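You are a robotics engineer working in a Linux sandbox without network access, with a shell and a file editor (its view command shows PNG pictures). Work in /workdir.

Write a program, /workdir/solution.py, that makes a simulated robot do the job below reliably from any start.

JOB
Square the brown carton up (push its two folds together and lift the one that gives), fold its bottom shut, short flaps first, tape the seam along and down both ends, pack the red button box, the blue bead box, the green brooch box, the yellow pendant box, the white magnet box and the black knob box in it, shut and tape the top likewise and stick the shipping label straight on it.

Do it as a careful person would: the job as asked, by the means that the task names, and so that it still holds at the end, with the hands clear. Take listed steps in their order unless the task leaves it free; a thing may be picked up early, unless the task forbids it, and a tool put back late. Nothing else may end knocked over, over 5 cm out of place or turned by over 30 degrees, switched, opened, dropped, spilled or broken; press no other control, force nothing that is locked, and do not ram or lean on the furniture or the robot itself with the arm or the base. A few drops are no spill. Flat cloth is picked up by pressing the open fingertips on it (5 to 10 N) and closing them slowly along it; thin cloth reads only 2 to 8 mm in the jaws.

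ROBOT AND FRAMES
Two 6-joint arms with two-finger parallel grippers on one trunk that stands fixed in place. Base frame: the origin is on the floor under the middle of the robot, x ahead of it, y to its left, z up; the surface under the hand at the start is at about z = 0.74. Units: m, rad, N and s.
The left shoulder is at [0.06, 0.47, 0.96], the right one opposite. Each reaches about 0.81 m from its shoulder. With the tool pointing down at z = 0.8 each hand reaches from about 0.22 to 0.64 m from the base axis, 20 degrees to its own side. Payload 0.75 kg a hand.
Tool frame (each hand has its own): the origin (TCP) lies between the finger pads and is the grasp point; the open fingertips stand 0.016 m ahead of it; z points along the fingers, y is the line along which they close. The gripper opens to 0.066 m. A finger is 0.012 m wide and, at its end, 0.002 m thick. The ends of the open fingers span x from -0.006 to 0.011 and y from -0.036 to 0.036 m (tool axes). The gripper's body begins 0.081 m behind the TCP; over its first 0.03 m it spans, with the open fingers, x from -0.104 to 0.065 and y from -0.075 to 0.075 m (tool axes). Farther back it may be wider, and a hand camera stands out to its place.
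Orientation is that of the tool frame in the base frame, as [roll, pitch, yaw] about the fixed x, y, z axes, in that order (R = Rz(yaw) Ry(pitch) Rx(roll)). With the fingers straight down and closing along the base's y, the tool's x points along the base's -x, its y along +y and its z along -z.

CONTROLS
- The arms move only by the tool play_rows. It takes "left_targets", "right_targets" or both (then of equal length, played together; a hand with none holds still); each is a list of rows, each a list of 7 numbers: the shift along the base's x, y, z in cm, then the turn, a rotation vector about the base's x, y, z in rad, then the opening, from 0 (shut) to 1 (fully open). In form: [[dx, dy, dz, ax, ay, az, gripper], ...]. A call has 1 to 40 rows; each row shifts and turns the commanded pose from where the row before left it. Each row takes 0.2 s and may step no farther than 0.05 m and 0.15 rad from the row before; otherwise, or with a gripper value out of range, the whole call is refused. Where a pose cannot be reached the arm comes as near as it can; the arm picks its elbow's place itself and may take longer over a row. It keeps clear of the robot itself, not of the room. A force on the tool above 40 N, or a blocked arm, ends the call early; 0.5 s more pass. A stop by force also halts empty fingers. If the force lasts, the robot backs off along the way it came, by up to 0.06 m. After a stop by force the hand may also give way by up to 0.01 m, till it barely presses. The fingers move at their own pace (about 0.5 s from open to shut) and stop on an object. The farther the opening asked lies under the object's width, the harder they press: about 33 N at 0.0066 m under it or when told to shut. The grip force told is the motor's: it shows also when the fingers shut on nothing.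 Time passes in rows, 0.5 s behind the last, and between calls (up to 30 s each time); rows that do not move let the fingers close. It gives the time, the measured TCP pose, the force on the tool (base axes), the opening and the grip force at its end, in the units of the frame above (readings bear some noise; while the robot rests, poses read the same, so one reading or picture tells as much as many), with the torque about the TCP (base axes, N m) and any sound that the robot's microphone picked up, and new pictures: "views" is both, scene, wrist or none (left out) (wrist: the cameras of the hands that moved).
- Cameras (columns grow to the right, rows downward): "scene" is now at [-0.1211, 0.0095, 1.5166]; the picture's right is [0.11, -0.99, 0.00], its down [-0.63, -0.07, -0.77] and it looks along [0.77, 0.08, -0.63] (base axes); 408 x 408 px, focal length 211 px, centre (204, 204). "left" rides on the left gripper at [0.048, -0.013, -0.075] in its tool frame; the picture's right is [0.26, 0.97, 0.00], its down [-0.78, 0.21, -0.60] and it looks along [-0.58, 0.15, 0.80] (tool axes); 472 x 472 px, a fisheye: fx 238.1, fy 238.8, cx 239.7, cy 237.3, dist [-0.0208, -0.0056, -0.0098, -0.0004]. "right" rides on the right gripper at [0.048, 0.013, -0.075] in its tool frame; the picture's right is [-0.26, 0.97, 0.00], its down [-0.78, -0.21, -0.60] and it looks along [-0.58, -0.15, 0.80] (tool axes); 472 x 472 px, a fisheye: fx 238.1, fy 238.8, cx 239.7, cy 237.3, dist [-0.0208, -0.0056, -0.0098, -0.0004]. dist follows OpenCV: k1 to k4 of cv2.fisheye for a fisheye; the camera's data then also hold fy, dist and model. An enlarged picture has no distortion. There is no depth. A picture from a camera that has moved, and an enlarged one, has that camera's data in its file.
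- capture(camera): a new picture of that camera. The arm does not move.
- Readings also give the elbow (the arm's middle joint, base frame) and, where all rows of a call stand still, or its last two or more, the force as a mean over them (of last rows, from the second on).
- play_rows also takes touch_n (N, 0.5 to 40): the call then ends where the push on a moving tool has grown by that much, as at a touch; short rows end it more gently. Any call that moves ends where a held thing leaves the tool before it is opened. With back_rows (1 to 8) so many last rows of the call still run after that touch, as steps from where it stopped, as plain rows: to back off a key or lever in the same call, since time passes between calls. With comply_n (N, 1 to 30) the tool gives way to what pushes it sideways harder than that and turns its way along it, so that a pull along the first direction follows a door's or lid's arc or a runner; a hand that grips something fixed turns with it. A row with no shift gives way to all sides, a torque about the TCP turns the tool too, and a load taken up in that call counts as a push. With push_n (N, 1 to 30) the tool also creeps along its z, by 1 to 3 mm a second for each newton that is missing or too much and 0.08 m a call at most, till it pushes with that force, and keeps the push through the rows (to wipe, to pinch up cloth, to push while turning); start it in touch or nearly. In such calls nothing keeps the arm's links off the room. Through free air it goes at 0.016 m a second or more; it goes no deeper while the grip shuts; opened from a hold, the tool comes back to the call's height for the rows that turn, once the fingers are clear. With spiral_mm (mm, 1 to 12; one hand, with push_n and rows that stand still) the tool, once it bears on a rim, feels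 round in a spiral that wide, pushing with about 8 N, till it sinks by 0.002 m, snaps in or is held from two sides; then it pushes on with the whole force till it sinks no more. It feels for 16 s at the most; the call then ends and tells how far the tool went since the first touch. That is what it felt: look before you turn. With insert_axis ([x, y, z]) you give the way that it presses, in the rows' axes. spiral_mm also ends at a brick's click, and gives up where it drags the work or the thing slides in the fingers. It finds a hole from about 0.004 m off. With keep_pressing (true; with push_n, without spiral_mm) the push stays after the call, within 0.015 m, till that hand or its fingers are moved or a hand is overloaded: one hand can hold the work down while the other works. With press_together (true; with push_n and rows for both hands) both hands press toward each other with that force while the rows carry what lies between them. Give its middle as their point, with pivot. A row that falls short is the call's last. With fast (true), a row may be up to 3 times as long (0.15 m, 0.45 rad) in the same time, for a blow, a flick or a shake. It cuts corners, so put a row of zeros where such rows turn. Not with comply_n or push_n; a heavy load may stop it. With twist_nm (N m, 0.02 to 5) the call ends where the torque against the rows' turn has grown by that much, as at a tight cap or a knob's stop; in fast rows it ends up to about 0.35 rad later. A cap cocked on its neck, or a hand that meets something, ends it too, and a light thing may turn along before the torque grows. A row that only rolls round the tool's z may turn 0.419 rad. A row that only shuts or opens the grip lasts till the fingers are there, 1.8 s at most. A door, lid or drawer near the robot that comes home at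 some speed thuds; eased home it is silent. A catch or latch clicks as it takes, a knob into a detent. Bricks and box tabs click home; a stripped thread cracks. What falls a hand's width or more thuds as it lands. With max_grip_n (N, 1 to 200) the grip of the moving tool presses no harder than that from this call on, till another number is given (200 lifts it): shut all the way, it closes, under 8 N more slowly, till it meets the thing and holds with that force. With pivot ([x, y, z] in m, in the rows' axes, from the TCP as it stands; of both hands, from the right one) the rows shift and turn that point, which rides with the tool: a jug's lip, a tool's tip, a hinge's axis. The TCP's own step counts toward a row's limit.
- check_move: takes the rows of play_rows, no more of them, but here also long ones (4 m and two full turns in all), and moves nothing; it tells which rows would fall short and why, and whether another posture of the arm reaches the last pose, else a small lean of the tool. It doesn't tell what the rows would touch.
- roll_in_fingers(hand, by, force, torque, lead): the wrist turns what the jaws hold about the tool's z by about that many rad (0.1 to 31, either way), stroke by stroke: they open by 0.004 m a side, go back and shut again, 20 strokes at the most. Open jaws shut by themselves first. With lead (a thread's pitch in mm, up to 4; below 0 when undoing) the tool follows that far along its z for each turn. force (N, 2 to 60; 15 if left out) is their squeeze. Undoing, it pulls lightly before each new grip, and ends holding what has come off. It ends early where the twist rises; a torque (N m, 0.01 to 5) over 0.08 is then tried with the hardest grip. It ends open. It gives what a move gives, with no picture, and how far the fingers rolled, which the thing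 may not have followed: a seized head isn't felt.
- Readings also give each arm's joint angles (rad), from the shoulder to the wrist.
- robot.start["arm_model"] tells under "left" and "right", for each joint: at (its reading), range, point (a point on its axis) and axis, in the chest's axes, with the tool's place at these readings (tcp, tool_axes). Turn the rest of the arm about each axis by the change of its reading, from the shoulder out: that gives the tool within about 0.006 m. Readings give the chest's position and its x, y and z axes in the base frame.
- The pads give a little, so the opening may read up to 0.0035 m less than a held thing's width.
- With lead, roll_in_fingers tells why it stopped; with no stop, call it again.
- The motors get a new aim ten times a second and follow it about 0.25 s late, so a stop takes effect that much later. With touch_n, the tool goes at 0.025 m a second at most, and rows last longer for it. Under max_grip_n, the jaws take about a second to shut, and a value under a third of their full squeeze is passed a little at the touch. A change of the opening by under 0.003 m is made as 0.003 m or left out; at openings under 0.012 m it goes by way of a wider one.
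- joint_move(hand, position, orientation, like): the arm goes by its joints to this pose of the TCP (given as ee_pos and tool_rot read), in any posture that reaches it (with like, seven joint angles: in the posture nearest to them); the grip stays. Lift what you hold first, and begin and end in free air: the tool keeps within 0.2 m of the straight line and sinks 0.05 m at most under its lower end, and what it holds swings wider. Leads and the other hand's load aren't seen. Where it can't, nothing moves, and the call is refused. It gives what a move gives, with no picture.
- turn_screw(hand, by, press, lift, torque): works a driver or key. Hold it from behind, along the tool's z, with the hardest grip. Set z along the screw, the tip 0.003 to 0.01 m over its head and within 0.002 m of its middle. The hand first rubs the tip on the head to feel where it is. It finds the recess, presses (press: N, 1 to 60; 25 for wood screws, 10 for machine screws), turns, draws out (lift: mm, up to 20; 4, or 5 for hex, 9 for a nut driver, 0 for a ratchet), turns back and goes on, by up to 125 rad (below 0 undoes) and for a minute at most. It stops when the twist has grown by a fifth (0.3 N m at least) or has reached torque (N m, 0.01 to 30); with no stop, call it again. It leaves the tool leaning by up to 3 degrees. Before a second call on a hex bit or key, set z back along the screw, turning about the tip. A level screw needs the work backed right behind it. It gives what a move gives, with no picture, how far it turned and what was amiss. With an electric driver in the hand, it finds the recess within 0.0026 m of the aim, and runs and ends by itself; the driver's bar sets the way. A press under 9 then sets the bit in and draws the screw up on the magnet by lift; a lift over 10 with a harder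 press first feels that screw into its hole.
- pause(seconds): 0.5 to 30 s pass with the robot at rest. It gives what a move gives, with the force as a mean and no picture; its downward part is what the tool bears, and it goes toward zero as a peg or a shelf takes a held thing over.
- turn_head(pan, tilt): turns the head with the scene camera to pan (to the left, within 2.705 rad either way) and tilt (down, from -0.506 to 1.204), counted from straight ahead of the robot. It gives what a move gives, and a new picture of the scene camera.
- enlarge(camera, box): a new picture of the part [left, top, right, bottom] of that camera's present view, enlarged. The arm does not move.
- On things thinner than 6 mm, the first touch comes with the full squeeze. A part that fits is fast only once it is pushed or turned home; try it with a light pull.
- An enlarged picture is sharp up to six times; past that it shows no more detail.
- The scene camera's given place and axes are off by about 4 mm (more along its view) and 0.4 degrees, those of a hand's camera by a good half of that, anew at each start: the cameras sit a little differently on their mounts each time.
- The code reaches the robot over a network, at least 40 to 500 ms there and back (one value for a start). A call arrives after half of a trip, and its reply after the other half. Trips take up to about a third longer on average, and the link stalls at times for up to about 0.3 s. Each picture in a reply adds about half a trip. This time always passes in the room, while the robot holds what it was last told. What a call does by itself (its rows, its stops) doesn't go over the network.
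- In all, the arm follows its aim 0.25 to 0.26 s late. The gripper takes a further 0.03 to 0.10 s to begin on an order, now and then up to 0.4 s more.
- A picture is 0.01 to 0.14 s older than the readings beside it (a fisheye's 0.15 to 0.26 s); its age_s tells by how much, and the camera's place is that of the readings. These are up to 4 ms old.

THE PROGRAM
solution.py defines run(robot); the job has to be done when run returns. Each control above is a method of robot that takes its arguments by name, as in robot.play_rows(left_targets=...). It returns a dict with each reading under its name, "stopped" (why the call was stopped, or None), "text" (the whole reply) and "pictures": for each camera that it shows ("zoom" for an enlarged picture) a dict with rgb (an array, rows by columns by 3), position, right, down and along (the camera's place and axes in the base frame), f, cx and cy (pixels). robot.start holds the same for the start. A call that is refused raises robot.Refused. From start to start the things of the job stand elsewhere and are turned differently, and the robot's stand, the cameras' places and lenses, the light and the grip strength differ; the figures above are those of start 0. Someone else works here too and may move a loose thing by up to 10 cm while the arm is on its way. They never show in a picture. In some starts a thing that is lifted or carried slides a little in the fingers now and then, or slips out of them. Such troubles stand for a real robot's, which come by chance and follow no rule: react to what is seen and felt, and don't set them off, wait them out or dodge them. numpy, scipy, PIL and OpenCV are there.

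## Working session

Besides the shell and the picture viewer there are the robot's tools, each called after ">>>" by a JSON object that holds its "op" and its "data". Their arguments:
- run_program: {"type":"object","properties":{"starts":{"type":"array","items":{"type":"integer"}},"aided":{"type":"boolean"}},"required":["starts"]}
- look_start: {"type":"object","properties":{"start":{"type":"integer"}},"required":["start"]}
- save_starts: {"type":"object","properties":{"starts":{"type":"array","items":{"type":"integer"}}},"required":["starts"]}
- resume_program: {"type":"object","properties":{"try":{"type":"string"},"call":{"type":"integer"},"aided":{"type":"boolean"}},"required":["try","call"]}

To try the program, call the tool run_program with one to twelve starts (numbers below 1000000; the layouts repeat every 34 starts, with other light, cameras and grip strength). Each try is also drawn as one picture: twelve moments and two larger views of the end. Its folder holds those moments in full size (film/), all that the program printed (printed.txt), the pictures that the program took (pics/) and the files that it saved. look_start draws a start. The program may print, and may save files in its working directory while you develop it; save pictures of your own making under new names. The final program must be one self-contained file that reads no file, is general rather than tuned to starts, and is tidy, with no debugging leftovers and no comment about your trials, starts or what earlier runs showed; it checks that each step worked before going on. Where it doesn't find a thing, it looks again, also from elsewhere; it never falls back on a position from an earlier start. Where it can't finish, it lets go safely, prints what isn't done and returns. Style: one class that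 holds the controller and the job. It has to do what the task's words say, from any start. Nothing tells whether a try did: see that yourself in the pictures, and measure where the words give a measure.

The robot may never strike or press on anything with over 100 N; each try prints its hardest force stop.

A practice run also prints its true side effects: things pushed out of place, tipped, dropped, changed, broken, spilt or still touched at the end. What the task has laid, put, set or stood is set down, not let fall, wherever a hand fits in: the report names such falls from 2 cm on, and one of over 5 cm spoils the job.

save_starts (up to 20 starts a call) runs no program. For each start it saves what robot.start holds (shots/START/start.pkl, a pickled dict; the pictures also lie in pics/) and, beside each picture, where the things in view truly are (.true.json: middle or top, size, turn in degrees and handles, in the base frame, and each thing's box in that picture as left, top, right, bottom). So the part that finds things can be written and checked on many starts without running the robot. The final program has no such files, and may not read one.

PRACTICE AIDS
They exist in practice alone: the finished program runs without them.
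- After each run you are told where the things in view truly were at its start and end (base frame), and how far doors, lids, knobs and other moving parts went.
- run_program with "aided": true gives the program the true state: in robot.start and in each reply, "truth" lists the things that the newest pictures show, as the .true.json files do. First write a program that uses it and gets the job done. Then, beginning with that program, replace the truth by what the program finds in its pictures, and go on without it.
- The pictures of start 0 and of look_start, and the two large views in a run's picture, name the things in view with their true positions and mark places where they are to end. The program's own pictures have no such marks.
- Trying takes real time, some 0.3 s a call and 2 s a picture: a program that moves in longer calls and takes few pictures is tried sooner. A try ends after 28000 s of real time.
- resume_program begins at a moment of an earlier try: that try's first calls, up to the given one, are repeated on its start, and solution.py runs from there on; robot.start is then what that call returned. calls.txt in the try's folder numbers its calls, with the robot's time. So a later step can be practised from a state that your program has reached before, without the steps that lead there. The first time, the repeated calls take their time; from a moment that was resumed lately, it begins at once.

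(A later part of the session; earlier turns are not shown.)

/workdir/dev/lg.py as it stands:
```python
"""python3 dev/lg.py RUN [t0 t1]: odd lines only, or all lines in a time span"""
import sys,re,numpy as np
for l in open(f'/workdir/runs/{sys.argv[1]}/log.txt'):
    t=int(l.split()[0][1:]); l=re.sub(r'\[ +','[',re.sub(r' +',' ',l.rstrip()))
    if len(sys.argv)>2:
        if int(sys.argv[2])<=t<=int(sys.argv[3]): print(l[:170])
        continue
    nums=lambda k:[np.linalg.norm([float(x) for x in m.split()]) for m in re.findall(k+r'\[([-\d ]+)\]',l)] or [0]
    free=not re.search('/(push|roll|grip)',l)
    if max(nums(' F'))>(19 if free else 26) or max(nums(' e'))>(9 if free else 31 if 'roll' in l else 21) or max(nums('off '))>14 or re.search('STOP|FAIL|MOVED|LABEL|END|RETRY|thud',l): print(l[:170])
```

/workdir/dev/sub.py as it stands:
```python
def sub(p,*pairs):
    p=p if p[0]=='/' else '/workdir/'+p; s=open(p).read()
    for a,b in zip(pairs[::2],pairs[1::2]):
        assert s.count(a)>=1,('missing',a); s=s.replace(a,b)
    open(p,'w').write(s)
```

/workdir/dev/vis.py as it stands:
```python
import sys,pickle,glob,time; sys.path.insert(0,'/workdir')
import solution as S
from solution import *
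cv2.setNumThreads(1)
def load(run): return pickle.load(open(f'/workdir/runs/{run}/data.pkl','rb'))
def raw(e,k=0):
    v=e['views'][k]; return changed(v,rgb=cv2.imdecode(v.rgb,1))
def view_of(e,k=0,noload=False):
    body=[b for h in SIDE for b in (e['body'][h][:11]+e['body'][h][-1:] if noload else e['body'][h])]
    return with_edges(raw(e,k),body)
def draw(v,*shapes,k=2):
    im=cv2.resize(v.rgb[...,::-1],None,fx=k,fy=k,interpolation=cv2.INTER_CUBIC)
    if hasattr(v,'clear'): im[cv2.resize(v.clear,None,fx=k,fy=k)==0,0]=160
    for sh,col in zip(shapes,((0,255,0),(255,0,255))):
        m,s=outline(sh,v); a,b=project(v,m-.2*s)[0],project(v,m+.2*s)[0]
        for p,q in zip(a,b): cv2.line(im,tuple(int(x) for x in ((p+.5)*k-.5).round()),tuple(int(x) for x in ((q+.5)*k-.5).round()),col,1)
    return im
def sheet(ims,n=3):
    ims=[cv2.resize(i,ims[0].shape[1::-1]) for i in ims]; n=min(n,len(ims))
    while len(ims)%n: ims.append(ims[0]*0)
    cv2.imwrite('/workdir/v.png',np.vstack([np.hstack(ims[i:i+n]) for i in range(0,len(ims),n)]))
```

>>> {"op": "run_program", "data": {"starts": [34,35,37,38,39,42,43,44], "aided": true}}

```text
start 34: the program ran to its end; ended at 196 s after 103 calls; force stops 0; side effects: brooch box was dropped, not set down; picture: runs/085_start34/film.png
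truly, at the start (base frame, m): red button box middle [0.393, 0.474, 0.769], turned -82.0 degrees; brown carton inside top [0.462, 0.195, 0.818], turned -105.0 degrees; blue bead box middle [0.402, 0.381, 0.769], turned -89.0 degrees; green brooch box middle [0.483, 0.483, 0.769], turned -84.0 degrees; yellow pendant box middle [0.492, 0.389, 0.769], turned -82.0 degrees; white magnet box middle [0.572, 0.491, 0.769], turned -89.0 degrees; black knob box middle [0.581, 0.398, 0.769], turned -84.0 degrees; shipping label middle [0.493, -0.32, 0.827], turned -87.0 degrees; label feeder middle [0.519, -0.319, 0.789], turned -87.0 degrees; order board middle [0.487, 0.436, 0.746], turned -85.0 degrees; brown carton left bottom flap middle [0.431, 0.234, 0.748], turned to 0.0 degrees (shut 90.0, open 0.0); brown carton front bottom flap middle [0.419, 0.206, 0.742], turned to 0.0 degrees (shut 90.0, open 0.0); tape board middle [0.495, -0.248, 0.746], turned -87.0 degrees; brown carton left wall middle [0.511, 0.213, 0.748], turned to 2.0 degrees (shut 90.0, open 0.0); red tape gun middle [0.49, -0.173, 0.781], turned 3.0 degrees; brown carton left top flap middle [0.59, 0.192, 0.748], turned to 0.0 degrees (shut 90.0, open 0.0)
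truly, at the end (base frame, m): brown carton middle [0.504, 0.186, 0.745], turned -106.0 degrees; red button box middle [0.399, 0.377, 0.803], turned -82.0 degrees; brown carton inside top [0.462, 0.195, 0.822], turned -106.0 degrees; blue bead box middle [0.402, 0.381, 0.769], turned -89.0 degrees; green brooch box middle [0.458, 0.289, 0.772], turned -79.0 degrees; yellow pendant box middle [0.492, 0.389, 0.769], turned -82.0 degrees; white magnet box middle [0.572, 0.491, 0.769], turned -89.0 degrees; black knob box middle [0.581, 0.398, 0.769], turned -84.0 degrees; shipping label middle [0.493, -0.32, 0.827], turned -87.0 degrees; order board middle [0.487, 0.436, 0.746], turned -85.0 degrees
truly, parts that move: brown carton left bottom flap turns from 90 (shut) to 0 (open) degrees: 0 at the start, 0 to 0.4 on the way, 0.4 at the end; brown carton front bottom flap turns from 90 (shut) to 0 (open) degrees: 0 at the start, 0 to 0 on the way, -0 at the end; brown carton left wall turns from 90 (shut) to 0 (open) degrees: 2 at the start, 2 to 2 on the way, 2 at the end; brown carton left top flap turns from 90 (shut) to 0 (open) degrees: 0 at the start, 0 to 0 on the way, 0 at the end; brown carton right bottom flap turns from 90 (shut) to 0 (open) degrees: -0 at the start, -0 to -0 on the way, -0 at the end; brown carton back bottom flap turns from 90 (shut) to 0 (open) degrees: 0 at the start, 0 to 0 on the way, 0 at the end; brown carton right wall turns from 90 (shut) to 0 (open) degrees: 2 at the start, 2 to 2 on the way, 2 at the end; brown carton back wall turns from 90 (shut) to 0 (open) degrees: 178 at the start, 178 to 178 on the way, 178 at the end
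t139 AGAIN blue bead box 1
t140 AGAIN blue bead box 2
t145 AGAIN blue bead box 3
t196 END inv [391  27] phi149 th90 f[47 87 47 87] tilt-1 age99 real 379

start 35: the program ran to its end; ended at 216 s after 107 calls; force stops 0; side effects: bead box was dropped, not set down; picture: runs/085_start35/film.png
truly, at the start (base frame, m): brown carton middle [0.449, 0.073, 0.742], turned -122.0 degrees; red button box middle [0.467, 0.457, 0.769], turned -177.0 degrees; brown carton inside top [0.413, 0.095, 0.818], turned -122.0 degrees; blue bead box middle [0.373, 0.457, 0.769], turned 176.0 degrees; green brooch box middle [0.467, 0.367, 0.769], turned -179.0 degrees; yellow pendant box middle [0.373, 0.367, 0.769], turned -177.0 degrees; white magnet box middle [0.467, 0.277, 0.769], turned 176.0 degrees; black knob box middle [0.373, 0.277, 0.769], turned -179.0 degrees; shipping label middle [0.445, -0.469, 0.827], turned -86.0 degrees; brown carton back bottom flap middle [0.297, -0.01, 0.751], turned to 0.0 degrees (shut 90.0, open 0.0); brown carton back wall middle [0.371, -0.055, 0.751], turned to 178.0 degrees (shut 90.0, open 0.0); order board middle [0.42, 0.367, 0.746], turned 180.0 degrees; brown carton front bottom flap middle [0.376, 0.118, 0.742], turned to 0.0 degrees (shut 90.0, open 0.0); brown carton back top flap middle [0.444, -0.1, 0.751], turned to 0.0 degrees (shut 90.0, open 0.0); brown carton left bottom flap middle [0.395, 0.142, 0.748], turned to 0.0 degrees (shut 90.0, open 0.0); brown carton left wall middle [0.465, 0.098, 0.748], turned to 2.0 degrees (shut 90.0, open 0.0)
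truly, at the end (base frame, m): brown carton middle [0.433, 0.069, 0.742], turned -129.0 degrees; red button box middle [0.418, 0.28, 0.778], turned 96.0 degrees; brown carton inside top [0.4, 0.096, 0.818], turned -129.0 degrees; blue bead box middle [0.418, 0.206, 0.768], turned -134.0 degrees; green brooch box middle [0.46, 0.411, 0.769], turned 177.0 degrees; yellow pendant box middle [0.373, 0.367, 0.769], turned -177.0 degrees; white magnet box middle [0.468, 0.277, 0.769], turned 176.0 degrees; black knob box middle [0.372, 0.277, 0.769], turned -179.0 degrees; shipping label middle [0.445, -0.469, 0.827], turned -86.0 degrees; label feeder middle [0.471, -0.467, 0.789], turned -86.0 degrees; tape board middle [0.445, -0.397, 0.746], turned -86.0 degrees; order board middle [0.42, 0.367, 0.746], turned 180.0 degrees
truly, parts that move: brown carton back bottom flap turns from 90 (shut) to 0 (open) degrees: 0 at the start, 0 to 0 on the way, 0 at the end; brown carton back wall turns from 90 (shut) to 0 (open) degrees: 178 at the start, 178 to 178 on the way, 178 at the end; brown carton front bottom flap turns from 90 (shut) to 0 (open) degrees: 0 at the start, 0 to 0 on the way, 0 at the end; brown carton back top flap turns from 90 (shut) to 0 (open) degrees: 0 at the start, 0 to 0.4 on the way, 0.4 at the end; brown carton left bottom flap turns from 90 (shut) to 0 (open) degrees: 0 at the start, 0 to 0.4 on the way, 0.4 at the end; brown carton left wall turns from 90 (shut) to 0 (open) degrees: 2 at the start, 2 to 2 on the way, 2 at the end; brown carton left top flap turns from 90 (shut) to 0 (open) degrees: 0 at the start, 0 to 0 on the way, 0 at the end; brown carton front top flap turns from 90 (shut) to 0 (open) degrees: 0 at the start, 0 to 0.1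 on the way, 0.1 at the end
t147 AGAIN blue bead box 1
t216 END inv [385  -5] phi149 th90 f[47 87 47 87] tilt-1 age99 real 397

start 37: the program ran to its end; ended at 234 s after 105 calls; force stops 0; side effects: none; picture: runs/085_start37/film.png
truly, at the start (base frame, m): brown carton middle [0.422, 0.026, 0.742], turned -87.0 degrees; red button box middle [0.349, 0.339, 0.769], turned -90.0 degrees; brown carton inside top [0.38, 0.024, 0.818], turned -87.0 degrees; blue bead box middle [0.344, 0.245, 0.769], turned -97.0 degrees; green brooch box middle [0.439, 0.334, 0.769], turned -92.0 degrees; yellow pendant box middle [0.434, 0.24, 0.769], turned -90.0 degrees; white magnet box middle [0.529, 0.33, 0.769], turned -97.0 degrees; black knob box middle [0.524, 0.236, 0.769], turned -92.0 degrees; shipping label middle [0.436, -0.449, 0.827], turned -91.0 degrees; order board middle [0.437, 0.287, 0.746], turned -93.0 degrees; brown carton back bottom flap middle [0.343, -0.128, 0.751], turned to 0.0 degrees (shut 90.0, open 0.0); brown carton back wall middle [0.429, -0.124, 0.751], turned to 178.0 degrees (shut 90.0, open 0.0); brown carton front bottom flap middle [0.336, 0.022, 0.742], turned to 0.0 degrees (shut 90.0, open 0.0); brown carton left bottom flap middle [0.338, 0.052, 0.748], turned to 0.0 degrees (shut 90.0, open 0.0); brown carton left wall middle [0.42, 0.056, 0.748], turned to 2.0 degrees (shut 90.0, open 0.0); brown carton back top flap middle [0.515, -0.12, 0.751], turned to 0.0 degrees (shut 90.0, open 0.0)
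truly, at the end (base frame, m): brown carton middle [0.422, 0.027, 0.745], turned -88.0 degrees; red button box middle [0.382, 0.168, 0.766], turned 57.0 degrees; brown carton inside top [0.38, 0.022, 0.822], turned -88.0 degrees; blue bead box middle [0.37, 0.16, 0.809], turned -97.0 degrees; green brooch box middle [0.433, 0.26, 0.803], turned -91.0 degrees; yellow pendant box middle [0.436, 0.24, 0.769], turned -87.0 degrees; white magnet box middle [0.529, 0.33, 0.769], turned -97.0 degrees; black knob box middle [0.524, 0.236, 0.769], turned -92.0 degrees; shipping label middle [0.436, -0.449, 0.827], turned -91.0 degrees; label feeder middle [0.462, -0.449, 0.789], turned -91.0 degrees; tape board middle [0.441, -0.377, 0.746], turned -91.0 degrees
truly, parts that move: brown carton back bottom flap turns from 90 (shut) to 0 (open) degrees: 0 at the start, 0 to 0 on the way, 0 at the end; brown carton back wall turns from 90 (shut) to 0 (open) degrees: 178 at the start, 178 to 178 on the way, 178 at the end; brown carton front bottom flap turns from 90 (shut) to 0 (open) degrees: 0 at the start, 0 to 0 on the way, 0 at the end; brown carton left bottom flap turns from 90 (shut) to 0 (open) degrees: 0 at the start, 0 to 0 on the way, 0 at the end; brown carton left wall turns from 90 (shut) to 0 (open) degrees: 2 at the start, 2 to 2 on the way, 2 at the end; brown carton back top flap turns from 90 (shut) to 0 (open) degrees: 0 at the start, 0 to 0 on the way, 0 at the end; brown carton left top flap turns from 90 (shut) to 0 (open) degrees: 0 at the start, 0 to 0 on the way, 0 at the end; brown carton front top flap turns from 90 (shut) to 0 (open) degrees: 0 at the start, 0 to 0 on the way, 0 at the end
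t233 END inv [385  -5] phi149 th90 f[47 87 47 87] tilt-1 age99 real 406

start 38: the program ran to its end; ended at 191 s after 105 calls; force stops 0; side effects: none; picture: runs/085_start38/film.png
truly, at the start (base frame, m): brown carton middle [0.465, 0.1, 0.742], turned -90.0 degrees; red button box middle [0.395, 0.397, 0.769], turned -87.0 degrees; brown carton inside top [0.423, 0.1, 0.818], turned -90.0 degrees; blue bead box middle [0.395, 0.303, 0.769], turned -94.0 degrees; green brooch box middle [0.485, 0.397, 0.769], turned -89.0 degrees; yellow pendant box middle [0.485, 0.303, 0.769], turned -87.0 degrees; white magnet box middle [0.575, 0.397, 0.769], turned -94.0 degrees; black knob box middle [0.575, 0.303, 0.769], turned -89.0 degrees; shipping label middle [0.5, -0.407, 0.827], turned -90.0 degrees; brown carton back bottom flap middle [0.379, -0.05, 0.751], turned to 0.0 degrees (shut 90.0, open 0.0); brown carton front bottom flap middle [0.379, 0.1, 0.742], turned to 0.0 degrees (shut 90.0, open 0.0); brown carton left bottom flap middle [0.383, 0.13, 0.748], turned to 0.0 degrees (shut 90.0, open 0.0); brown carton back wall middle [0.466, -0.05, 0.751], turned to 178.0 degrees (shut 90.0, open 0.0); brown carton left wall middle [0.465, 0.13, 0.748], turned to 2.0 degrees (shut 90.0, open 0.0); brown carton back top flap middle [0.552, -0.05, 0.751], turned to 0.0 degrees (shut 90.0, open 0.0); brown carton front top flap middle [0.552, 0.1, 0.742], turned to 0.0 degrees (shut 90.0, open 0.0)
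truly, at the end (base frame, m): brown carton middle [0.425, 0.151, 0.775], turned -78.0 degrees; red button box middle [0.388, 0.379, 0.778], turned 150.0 degrees; brown carton inside top [0.387, 0.131, 0.851], turned -78.0 degrees; blue bead box middle [0.392, 0.238, 0.766], turned -92.0 degrees; green brooch box middle [0.464, 0.293, 0.803], turned -86.0 degrees; yellow pendant box middle [0.485, 0.303, 0.769], turned -87.0 degrees; white magnet box middle [0.575, 0.397, 0.769], turned -94.0 degrees; black knob box middle [0.575, 0.303, 0.769], turned -89.0 degrees; shipping label middle [0.5, -0.407, 0.827], turned -90.0 degrees; label feeder middle [0.526, -0.407, 0.789], turned -90.0 degrees; order board middle [0.485, 0.35, 0.746], turned -90.0 degrees
truly, parts that move: brown carton back bottom flap turns from 90 (shut) to 0 (open) degrees: 0 at the start, 0 to 0 on the way, 0 at the end; brown carton front bottom flap turns from 90 (shut) to 0 (open) degrees: 0 at the start, 0 to 0 on the way, 0 at the end; brown carton left bottom flap turns from 90 (shut) to 0 (open) degrees: 0 at the start, 0 to 0 on the way, 0 at the end; brown carton back wall turns from 90 (shut) to 0 (open) degrees: 178 at the start, 177.9 to 178 on the way, 177.9 at the end; brown carton left wall turns from 90 (shut) to 0 (open) degrees: 2 at the start, 2 to 2 on the way, 2 at the end; brown carton back top flap turns from 90 (shut) to 0 (open) degrees: 0 at the start, -0.9 to 0 on the way, -0.9 at the end; brown carton front top flap turns from 90 (shut) to 0 (open) degrees: 0 at the start, 0 to 0 on the way, 0 at the end; brown carton left top flap turns from 90 (shut) to 0 (open) degrees: 0 at the start, 0 to 0 on the way, 0 at the end
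t191 END inv [400  -5] phi149 th90 f[47 87 47 87] tilt-1 age99 real 378

start 39: the program ran to its end; ended at 210 s after 103 calls; force stops 0; side effects: none; picture: runs/085_start39/film.png
truly, at the start (base frame, m): brown carton middle [0.427, 0.058, 0.742], turned -77.0 degrees; red button box middle [0.347, 0.351, 0.769], turned -88.0 degrees; brown carton inside top [0.386, 0.048, 0.818], turned -77.0 degrees; blue bead box middle [0.345, 0.257, 0.769], turned -95.0 degrees; green brooch box middle [0.437, 0.349, 0.769], turned -90.0 degrees; yellow pendant box middle [0.435, 0.255, 0.769], turned -88.0 degrees; white magnet box middle [0.527, 0.347, 0.769], turned -95.0 degrees; black knob box middle [0.525, 0.253, 0.769], turned -90.0 degrees; shipping label middle [0.428, -0.473, 0.827], turned -89.0 degrees; brown carton back bottom flap middle [0.378, -0.108, 0.751], turned to 0.0 degrees (shut 90.0, open 0.0); brown carton front bottom flap middle [0.343, 0.038, 0.742], turned to 0.0 degrees (shut 90.0, open 0.0); brown carton back wall middle [0.462, -0.088, 0.751], turned to 178.0 degrees (shut 90.0, open 0.0); brown carton left bottom flap middle [0.34, 0.068, 0.748], turned to 0.0 degrees (shut 90.0, open 0.0); brown carton left wall middle [0.42, 0.088, 0.748], turned to 2.0 degrees (shut 90.0, open 0.0); brown carton back top flap middle [0.546, -0.067, 0.751], turned to 0.0 degrees (shut 90.0, open 0.0); brown carton front top flap middle [0.511, 0.078, 0.742], turned to 0.0 degrees (shut 90.0, open 0.0)
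truly, at the end (base frame, m): brown carton middle [0.427, 0.058, 0.742], turned -77.0 degrees; red button box middle [0.346, 0.319, 0.769], turned -88.0 degrees; brown carton inside top [0.386, 0.048, 0.819], turned -77.0 degrees; blue bead box middle [0.337, 0.175, 0.757], turned -86.0 degrees; green brooch box middle [0.425, 0.231, 0.803], turned -90.0 degrees; yellow pendant box middle [0.435, 0.255, 0.769], turned -88.0 degrees; white magnet box middle [0.527, 0.347, 0.769], turned -95.0 degrees; black knob box middle [0.525, 0.253, 0.769], turned -90.0 degrees; shipping label middle [0.428, -0.473, 0.827], turned -89.0 degrees; label feeder middle [0.454, -0.473, 0.789], turned -89.0 degrees; tape board middle [0.432, -0.401, 0.746], turned -89.0 degrees; order board middle [0.436, 0.302, 0.746], turned -91.0 degrees
truly, parts that move: brown carton back bottom flap turns from 90 (shut) to 0 (open) degrees: 0 at the start, 0 to 0 on the way, 0 at the end; brown carton front bottom flap turns from 90 (shut) to 0 (open) degrees: 0 at the start, 0 to 0 on the way, 0 at the end; brown carton back wall turns from 90 (shut) to 0 (open) degrees: 178 at the start, 178 to 178 on the way, 178 at the end; brown carton left bottom flap turns from 90 (shut) to 0 (open) degrees: 0 at the start, 0 to 0 on the way, 0 at the end; brown carton left wall turns from 90 (shut) to 0 (open) degrees: 2 at the start, 2 to 2 on the way, 2 at the end; brown carton back top flap turns from 90 (shut) to 0 (open) degrees: 0 at the start, 0 to 0 on the way, 0 at the end; brown carton front top flap turns from 90 (shut) to 0 (open) degrees: 0 at the start, 0 to 0 on the way, 0 at the end; brown carton left top flap turns from 90 (shut) to 0 (open) degrees: 0 at the start, 0 to 0 on the way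, 0 at the end
t210 END inv [385  -5] phi149 th90 f[47 87 47 87] tilt-1 age99 real 399

start 42: the program ran to its end; ended at 234 s after 104 calls; force stops 0; side effects: bead box was dropped, not set down; button box was dropped, not set down; picture: runs/085_start42/film.png
truly, at the start (base frame, m): red button box middle [0.402, 0.35, 0.769], turned -89.0 degrees; brown carton inside top [0.449, 0.055, 0.818], turned -116.0 degrees; blue bead box middle [0.399, 0.256, 0.769], turned -96.0 degrees; green brooch box middle [0.492, 0.347, 0.769], turned -91.0 degrees; yellow pendant box middle [0.489, 0.253, 0.769], turned -89.0 degrees; white magnet box middle [0.581, 0.345, 0.769], turned -96.0 degrees; black knob box middle [0.579, 0.251, 0.769], turned -91.0 degrees; shipping label middle [0.5, -0.457, 0.827], turned -90.0 degrees; order board middle [0.49, 0.3, 0.746], turned -92.0 degrees; brown carton back bottom flap middle [0.343, -0.06, 0.751], turned to 0.0 degrees (shut 90.0, open 0.0); brown carton back wall middle [0.42, -0.098, 0.751], turned to 178.0 degrees (shut 90.0, open 0.0); brown carton left bottom flap middle [0.426, 0.1, 0.748], turned to 0.0 degrees (shut 90.0, open 0.0); brown carton front bottom flap middle [0.41, 0.075, 0.742], turned to 0.0 degrees (shut 90.0, open 0.0); brown carton back top flap middle [0.498, -0.136, 0.751], turned to 0.0 degrees (shut 90.0, open 0.0); brown carton left wall middle [0.5, 0.063, 0.748], turned to 2.0 degrees (shut 90.0, open 0.0); brown carton front top flap middle [0.564, -0.002, 0.742], turned to 0.0 degrees (shut 90.0, open 0.0)
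truly, at the end (base frame, m): brown carton middle [0.502, 0.062, 0.747], turned -118.0 degrees; red button box middle [0.323, 0.226, 0.763], turned 0.0 degrees; brown carton inside top [0.463, 0.079, 0.824], turned -118.0 degrees; blue bead box middle [0.436, 0.006, 0.781], turned 132.0 degrees; green brooch box middle [0.487, 0.314, 0.769], turned -90.0 degrees; yellow pendant box middle [0.489, 0.253, 0.769], turned -89.0 degrees; white magnet box middle [0.581, 0.345, 0.769], turned -96.0 degrees; black knob box middle [0.579, 0.251, 0.769], turned -91.0 degrees; shipping label middle [0.5, -0.457, 0.827], turned -90.0 degrees; label feeder middle [0.526, -0.457, 0.789], turned -90.0 degrees; tape board middle [0.505, -0.385, 0.746], turned -90.0 degrees
truly, parts that move: brown carton back bottom flap turns from 90 (shut) to 0 (open) degrees: 0 at the start, -0.1 to 0 on the way, -0.1 at the end; brown carton back wall turns from 90 (shut) to 0 (open) degrees: 178 at the start, 178 to 178 on the way, 178 at the end; brown carton left bottom flap turns from 90 (shut) to 0 (open) degrees: 0 at the start, 0 to 0.4 on the way, 0.4 at the end; brown carton front bottom flap turns from 90 (shut) to 0 (open) degrees: 0 at the start, 0 to 0 on the way, -0 at the end; brown carton back top flap turns from 90 (shut) to 0 (open) degrees: 0 at the start, 0 to 0.2 on the way, 0.2 at the end; brown carton left wall turns from 90 (shut) to 0 (open) degrees: 2 at the start, 2 to 2 on the way, 2 at the end; brown carton front top flap turns from 90 (shut) to 0 (open) degrees: 0 at the start, 0 to 0.1 on the way, 0.1 at the end; brown carton left top flap turns from 90 (shut) to 0 (open) degrees: 0 at the start, 0 to 0 on the way, 0 at the end
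t232 END inv [400  -5] phi149 th90 f[47 87 47 87] tilt-1 age99 real 393

start 43: the program ran to its end; ended at 197 s after 103 calls; force stops 0; side effects: button box was dropped, not set down; brooch box was dropped, not set down; picture: runs/085_start43/film.png
truly, at the start (base frame, m): brown carton middle [0.385, 0.045, 0.742], turned -77.0 degrees; red button box middle [0.345, 0.347, 0.769], turned -87.0 degrees; brown carton inside top [0.344, 0.035, 0.818], turned -77.0 degrees; blue bead box middle [0.345, 0.253, 0.769], turned -94.0 degrees; green brooch box middle [0.435, 0.347, 0.769], turned -89.0 degrees; yellow pendant box middle [0.435, 0.253, 0.769], turned -87.0 degrees; white magnet box middle [0.525, 0.347, 0.769], turned -94.0 degrees; black knob box middle [0.525, 0.253, 0.769], turned -89.0 degrees; shipping label middle [0.431, -0.476, 0.827], turned -89.0 degrees; brown carton front bottom flap middle [0.301, 0.026, 0.742], turned to 0.0 degrees (shut 90.0, open 0.0); brown carton left bottom flap middle [0.298, 0.056, 0.748], turned to 0.0 degrees (shut 90.0, open 0.0); brown carton left wall middle [0.378, 0.074, 0.748], turned to 2.0 degrees (shut 90.0, open 0.0); brown carton back bottom flap middle [0.333, -0.12, 0.751], turned to 0.0 degrees (shut 90.0, open 0.0); brown carton back wall middle [0.417, -0.102, 0.751], turned to 178.0 degrees (shut 90.0, open 0.0); brown carton front top flap middle [0.469, 0.063, 0.742], turned to 0.0 degrees (shut 90.0, open 0.0); brown carton left top flap middle [0.459, 0.092, 0.748], turned to 0.0 degrees (shut 90.0, open 0.0)
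truly, at the end (base frame, m): red button box middle [0.367, 0.174, 0.765], turned -90.0 degrees; brown carton inside top [0.345, 0.034, 0.822], turned -78.0 degrees; blue bead box middle [0.348, 0.262, 0.769], turned 92.0 degrees; green brooch box middle [0.518, 0.161, 0.757], turned -74.0 degrees; yellow pendant box middle [0.435, 0.253, 0.769], turned -87.0 degrees; white magnet box middle [0.525, 0.347, 0.769], turned -94.0 degrees; black knob box middle [0.525, 0.253, 0.769], turned -89.0 degrees; shipping label middle [0.431, -0.476, 0.827], turned -89.0 degrees; label feeder middle [0.457, -0.476, 0.789], turned -89.0 degrees; tape board middle [0.434, -0.405, 0.746], turned -89.0 degrees; order board middle [0.435, 0.3, 0.746], turned -90.0 degrees
truly, parts that move: brown carton front bottom flap turns from 90 (shut) to 0 (open) degrees: 0 at the start, 0 to 0 on the way, 0 at the end; brown carton left bottom flap turns from 90 (shut) to 0 (open) degrees: 0 at the start, 0 to 0 on the way, 0 at the end; brown carton left wall turns from 90 (shut) to 0 (open) degrees: 2 at the start, 2 to 2 on the way, 2 at the end; brown carton back bottom flap turns from 90 (shut) to 0 (open) degrees: 0 at the start, 0 to 0.4 on the way, 0.4 at the end; brown carton back wall turns from 90 (shut) to 0 (open) degrees: 178 at the start, 178 to 178 on the way, 178 at the end; brown carton front top flap turns from 90 (shut) to 0 (open) degrees: 0 at the start, -0.1 to 0 on the way, -0.1 at the end; brown carton left top flap turns from 90 (shut) to 0 (open) degrees: 0 at the start, 0 to 0.5 on the way, 0.5 at the end; brown carton back top flap turns from 90 (shut) to 0 (open) degrees: 0 at the start, 0 to 0 on the way, 0 at the end
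t196 END lyi [401 -29] phi103 th2 f[47 87  0  0] tilt[1 0 1] age22 real 373

start 44: the program ran to its end; ended at 202 s after 102 calls; force stops 0; side effects: brooch box was dropped, not set down; button box was dropped, not set down; picture: runs/085_start44/film.png
truly, at the start (base frame, m): brown carton middle [0.434, 0.072, 0.742], turned -94.0 degrees; red button box middle [0.337, 0.368, 0.769], turned -85.0 degrees; brown carton inside top [0.392, 0.075, 0.818], turned -94.0 degrees; blue bead box middle [0.34, 0.274, 0.769], turned -92.0 degrees; green brooch box middle [0.427, 0.371, 0.769], turned -87.0 degrees; yellow pendant box middle [0.43, 0.277, 0.769], turned -85.0 degrees; white magnet box middle [0.517, 0.374, 0.769], turned -92.0 degrees; black knob box middle [0.52, 0.28, 0.769], turned -87.0 degrees; shipping label middle [0.449, -0.414, 0.827], turned -88.0 degrees; brown carton back bottom flap middle [0.338, -0.071, 0.751], turned to 0.0 degrees (shut 90.0, open 0.0); brown carton front bottom flap middle [0.348, 0.078, 0.742], turned to 0.0 degrees (shut 90.0, open 0.0); brown carton back wall middle [0.424, -0.077, 0.751], turned to 178.0 degrees (shut 90.0, open 0.0); brown carton left bottom flap middle [0.354, 0.108, 0.748], turned to 0.0 degrees (shut 90.0, open 0.0); brown carton left wall middle [0.436, 0.102, 0.748], turned to 2.0 degrees (shut 90.0, open 0.0); brown carton back top flap middle [0.51, -0.083, 0.751], turned to 0.0 degrees (shut 90.0, open 0.0); brown carton front top flap middle [0.52, 0.066, 0.742], turned to 0.0 degrees (shut 90.0, open 0.0)
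truly, at the end (base frame, m): brown carton middle [0.434, 0.072, 0.742], turned -94.0 degrees; red button box middle [0.439, 0.147, 0.774], turned 97.0 degrees; brown carton inside top [0.392, 0.075, 0.818], turned -94.0 degrees; blue bead box middle [0.338, 0.24, 0.769], turned -98.0 degrees; green brooch box middle [0.409, 0.216, 0.767], turned 92.0 degrees; yellow pendant box middle [0.43, 0.278, 0.769], turned -85.0 degrees; white magnet box middle [0.517, 0.374, 0.769], turned -92.0 degrees; black knob box middle [0.52, 0.28, 0.769], turned -87.0 degrees; shipping label middle [0.449, -0.414, 0.827], turned -88.0 degrees; label feeder middle [0.475, -0.414, 0.789], turned -88.0 degrees; tape board middle [0.452, -0.342, 0.746], turned -88.0 degrees; order board middle [0.429, 0.324, 0.746], turned -88.0 degrees
truly, parts that move: brown carton back bottom flap turns from 90 (shut) to 0 (open) degrees: 0 at the start, 0 to 0 on the way, 0 at the end; brown carton front bottom flap turns from 90 (shut) to 0 (open) degrees: 0 at the start, 0 to 0 on the way, 0 at the end; brown carton back wall turns from 90 (shut) to 0 (open) degrees: 178 at the start, 178 to 178 on the way, 178 at the end; brown carton left bottom flap turns from 90 (shut) to 0 (open) degrees: 0 at the start, 0 to 0 on the way, -0 at the end; brown carton left wall turns from 90 (shut) to 0 (open) degrees: 2 at the start, 2 to 2 on the way, 2 at the end; brown carton back top flap turns from 90 (shut) to 0 (open) degrees: 0 at the start, 0 to 0 on the way, -0 at the end; brown carton front top flap turns from 90 (shut) to 0 (open) degrees: 0 at the start, 0 to 0 on the way, 0 at the end; brown carton left top flap turns from 90 (shut) to 0 (open) degrees: 0 at the start, 0 to 0 on the way, -0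 at the end
t202 END inv [385  -5] phi149 th90 f[47 87 47 87] tilt-1 age99 real 392
```

```bash
cd /workdir; for r in runs/085_start*; do echo ${r#runs/}; grep -h -E "LAND|DROP|ERR" $r/log.txt | sed -E 's/ +/ /g; s/^t[0-9]+ //; s/LAND //' | tr '\n' ';'; echo; done; cat > dev/t2.py <<'E'
from vis import *
sheet([cv2.resize(raw(load(r.split('/')[-1])[-1]).rgb[...,::-1],(400,400)) for r in sorted(glob.glob('/workdir/runs/085_start*'))],4)
E
cd dev && python3 t2.py
```

```text
085_start34
red butt [399 377 803] yaw -82.0 tilt 0 age 0;ERR the blue bead box cannot be found;green br [457 291 765] yaw -79.0 tilt 2 age 0;DROP at 0;red tape [ 490 -173 781] yaw 3.0 tilt 0 [-93 -21 0] age 11;
085_start35
red butt [447 325 803] yaw -177.0 tilt 0 age 0;blue bea [418 205 768] yaw -134.0 tilt 177 age 0;green br [460 411 769] yaw 178.0 tilt 180 age 0;DROP at 2;red tape [ 438 -322 781] yaw 4.0 tilt 0 [-92 -24 0] age 9;
085_start37
red butt [384 219 795] yaw -92.0 tilt 39 age 0;blue bea [370 160 809] yaw -97.0 tilt 0 age 0;green br [433 260 803] yaw -91.0 tilt 0 age 0;DROP at 4;red tape [ 441 -302 781] yaw -1.0 tilt 0 [-94 -16 0] age 10;
085_start38
red butt [388 379 778] yaw 150.0 tilt 90 age 0;blue bea [395 236 765] yaw -96.0 tilt 18 age 0;green br [464 293 803] yaw -87.0 tilt 0 age 0;DROP at 2;red tape [ 504 -259 781] yaw 0.0 tilt 0 [-94 -18 0] age 9;
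085_start39
red butt [346 319 769] yaw -88.0 tilt 0 age 0;blue bea [339 176 760] yaw -83.0 tilt 8 age 0;green br [425 231 803] yaw -90.0 tilt 0 age 0;DROP at 0;red tape [ 430 -326 781] yaw 1.0 tilt 0 [-94 -18 0] age 10;
085_start42
red butt [393 154 763] yaw -111.0 tilt 11 age 0;blue bea [412 39 778] yaw -106.0 tilt 88 age 0;green br [487 314 769] yaw -90.0 tilt 0 age 0;DROP at 0;red tape [ 504 -310 781] yaw 0.0 tilt 0 [-94 -17 0] age 10;
085_start43
red butt [376 173 761] yaw -88.0 tilt 8 age 0;blue bea [348 262 769] yaw 92.0 tilt 180 age 0;green br [514 160 759] yaw -74.0 tilt 176 age 0;DROP at 0;red tape [ 431 -329 781] yaw 1.0 tilt 0 [-93 -20 0] age 9;
085_start44
red butt [438 150 774] yaw 96.0 tilt 90 age 0;blue bea [345 239 769] yaw -92.0 tilt 0 age 0;green br [409 216 767] yaw 92.0 tilt 152 age 0;DROP at 0;red tape [ 449 -267 781] yaw 2.0 tilt 0 [-93 -20 0] age 9;
```

View /workdir/v.png

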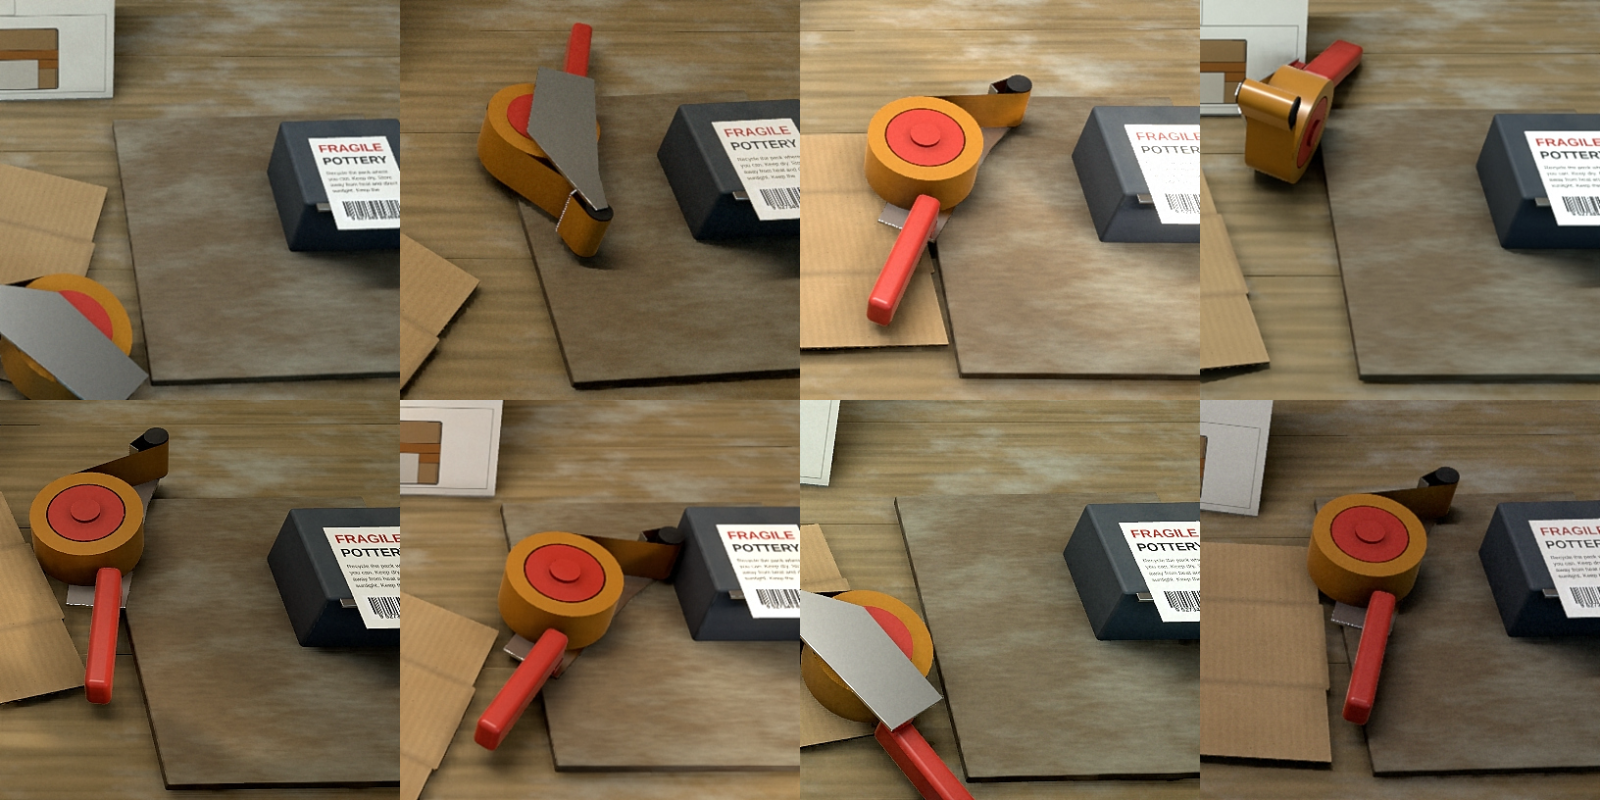

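```bash
cd /workdir
python3 dev/lg.py 084_start9 275 392 | awk '{printf "%s %s; ", $1, $2}' | sed -E 's/:[0-9]+//g'; echo; awk 'NR>195 && NR<203' runs/084_start9/calls.txt | cut -c1-150
```

```text
t275 shut_end/push_both; t278 shut_end/move_both; t280 step_aside/wait_at; t280 LOOK; t280 ==; t286 fetch_gun/approach; t288 LOOK; t290 fetch_gun/arrive; t292 fetch_gun/arrive; t294 fetch_gun/grip; t300 fetch_gun/travel; t302 HELD; t302 ==; t305 lay_tape/approach_carton; t305 LOOK; t307 HELD; t312 hold_top/travel; t313 hold_top/arrive; t316 hold_top/push; t318 lay_tape/move; t320 lay_tape/move; t323 lay_tape/roll; t325 lay_tape/roll; t326 lay_tape/move; t331 lay_tape/roll; t335 let_go_of_top/move; t337 hold_top/travel; t338 hold_top/arrive; t339 hold_top/arrive; t342 hold_top/push; t347 lay_tape/roll; t351 lay_tape/move; t354 let_go_of_top/move; t355 HELD; t355 LOOK; t360 hold_top/travel; t361 hold_top/arrive; t364 hold_top/push; t366 lay_tape/arrive; t368 lay_tape/roll; t370 lay_tape/roll; t377 lay_tape/move; t380 let_go_of_top/move; t382 lay_tape/travel; t382 LOOK; t382 TAPE; t382 ==; t390 return_gun/travel; t391 return_gun/push; 
196 432.9 s play_rows
197 434.7 s play_rows
198 438.2 s play_rows
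199 441.6 s play_rows
200 443.4 s play_rows
201 443.7 s enlarge
202 448.8 s play_rows
```

```bash
cd /workdir && cat > dev/t2.py <<'E'
from vis import *
ims=[]
for r in ('085_start35','085_start43','085_start44'):
    e=[e for e in load(r) if e['kind']=='fail'][2]; ims.append(cv2.resize(raw(e).rgb[70:340,20:330,::-1],(520,450),interpolation=cv2.INTER_CUBIC))
sheet(ims)
E
cd dev && python3 t2.py; sed -n 1,50p ../src/b_calib.py
```

```text
# ---------------------------------------------------------------- cameras

def as_view(picture):
    """A picture with its camera: the axes' columns are the picture's right, down and along."""
    return SimpleNamespace(
        rgb=np.ascontiguousarray(picture['rgb']), position=np.array(picture['position']),
        axes=np.c_[picture['right'], picture['down'], picture['along']],
        focal=vec(picture['f'], picture.get('fy', picture['f'])),
        centre=vec(picture['cx'], picture['cy']) - 0.5,
        fisheye=picture['dist'] if picture.get('model') == 'fisheye' else None)


def project(view, points):
    """Pixel places of points, and whether the picture covers them."""
    local = (points - view.position) @ view.axes
    if view.fisheye is None:
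        flat = local[..., :2] / np.maximum(local[..., 2:], 1e-6)
    else:
        radius = norm(local[..., :2])[..., None] + 1e-12
        angle = np.arctan2(radius, local[..., 2:])
        flat = local[..., :2] / radius * angle * np.polyval([*view.fisheye[::-1], 1], angle ** 2)
    pixels = view.centre + view.focal * flat
    inside = (pixels > 1).all(-1) & (pixels < np.array(view.rgb.shape[1::-1]) - 2).all(-1)
    return pixels, inside & (local[..., 2] > 0.55 * norm(local))


# ---------------------------------------------------------------- calibration
# The errors sought are the scene camera's shift and turn and, for each arm, six joint offsets,
# the shift of its shoulder and the shift and turn of its camera. They are found by making the
# hand cameras agree with the scene camera on where the marks on the table and its things lie.

ERROR_SPREAD = np.r_[[0.005] * 3, [0.007] * 3, np.tile(np.r_[
    [0.015, 0.01, 0.01, 0.04, 0.02, 0.02], [0.004, 0.004, 0.0015], [0.002] * 3, [0.004] * 3], 2)]
ARM_ERRORS = {LEFT: slice(6, 21), RIGHT: slice(21, 36)}
# Hand poses that spread the joints widely: x, the left y, the right y, z, heading, lean and roll.
SURVEY_POSES = [(0.29, 0.21, -0.11, 0.93, -120, -20, -90), (0.46, 0.18, -0.18, 0.93, -20, -20, -80),
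                (0.49, 0.33, -0.12, 0.93, -90, 50, 140), (0.37, 0.36, -0.26, 0.97, -50, 60, 140),
                (0.30, 0.20, -0.12, 0.94, -80, 40, -100), (0.44, 0.25, -0.15, 0.95, -150, 50, -100),
                (0.49, 0.24, -0.14, 0.95, 50, 60, -140), (0.46, 0.21, -0.09, 0.94, 10, 60, -130)]
MAP_STEP, MAP_CORNER, MAP_SHAPE, PATCH = 0.00125, vec(0.68, 0.6), (352, 960), 14


def true_scene_view(view, errors):
    return changed(view, position=view.position + errors[:3], axes=turned(errors[3:6]) @ view.axes)


def true_hand_view(view, errors):
    """The view's `arm` and `q` are the arm as drawn and its joint angles as read."""
    own = errors[ARM_ERRORS[view.hand]]
    (read, read_axes), (position, axes) = forward(view.arm, view.q), forward(view.arm, view.q + own[:6])
```

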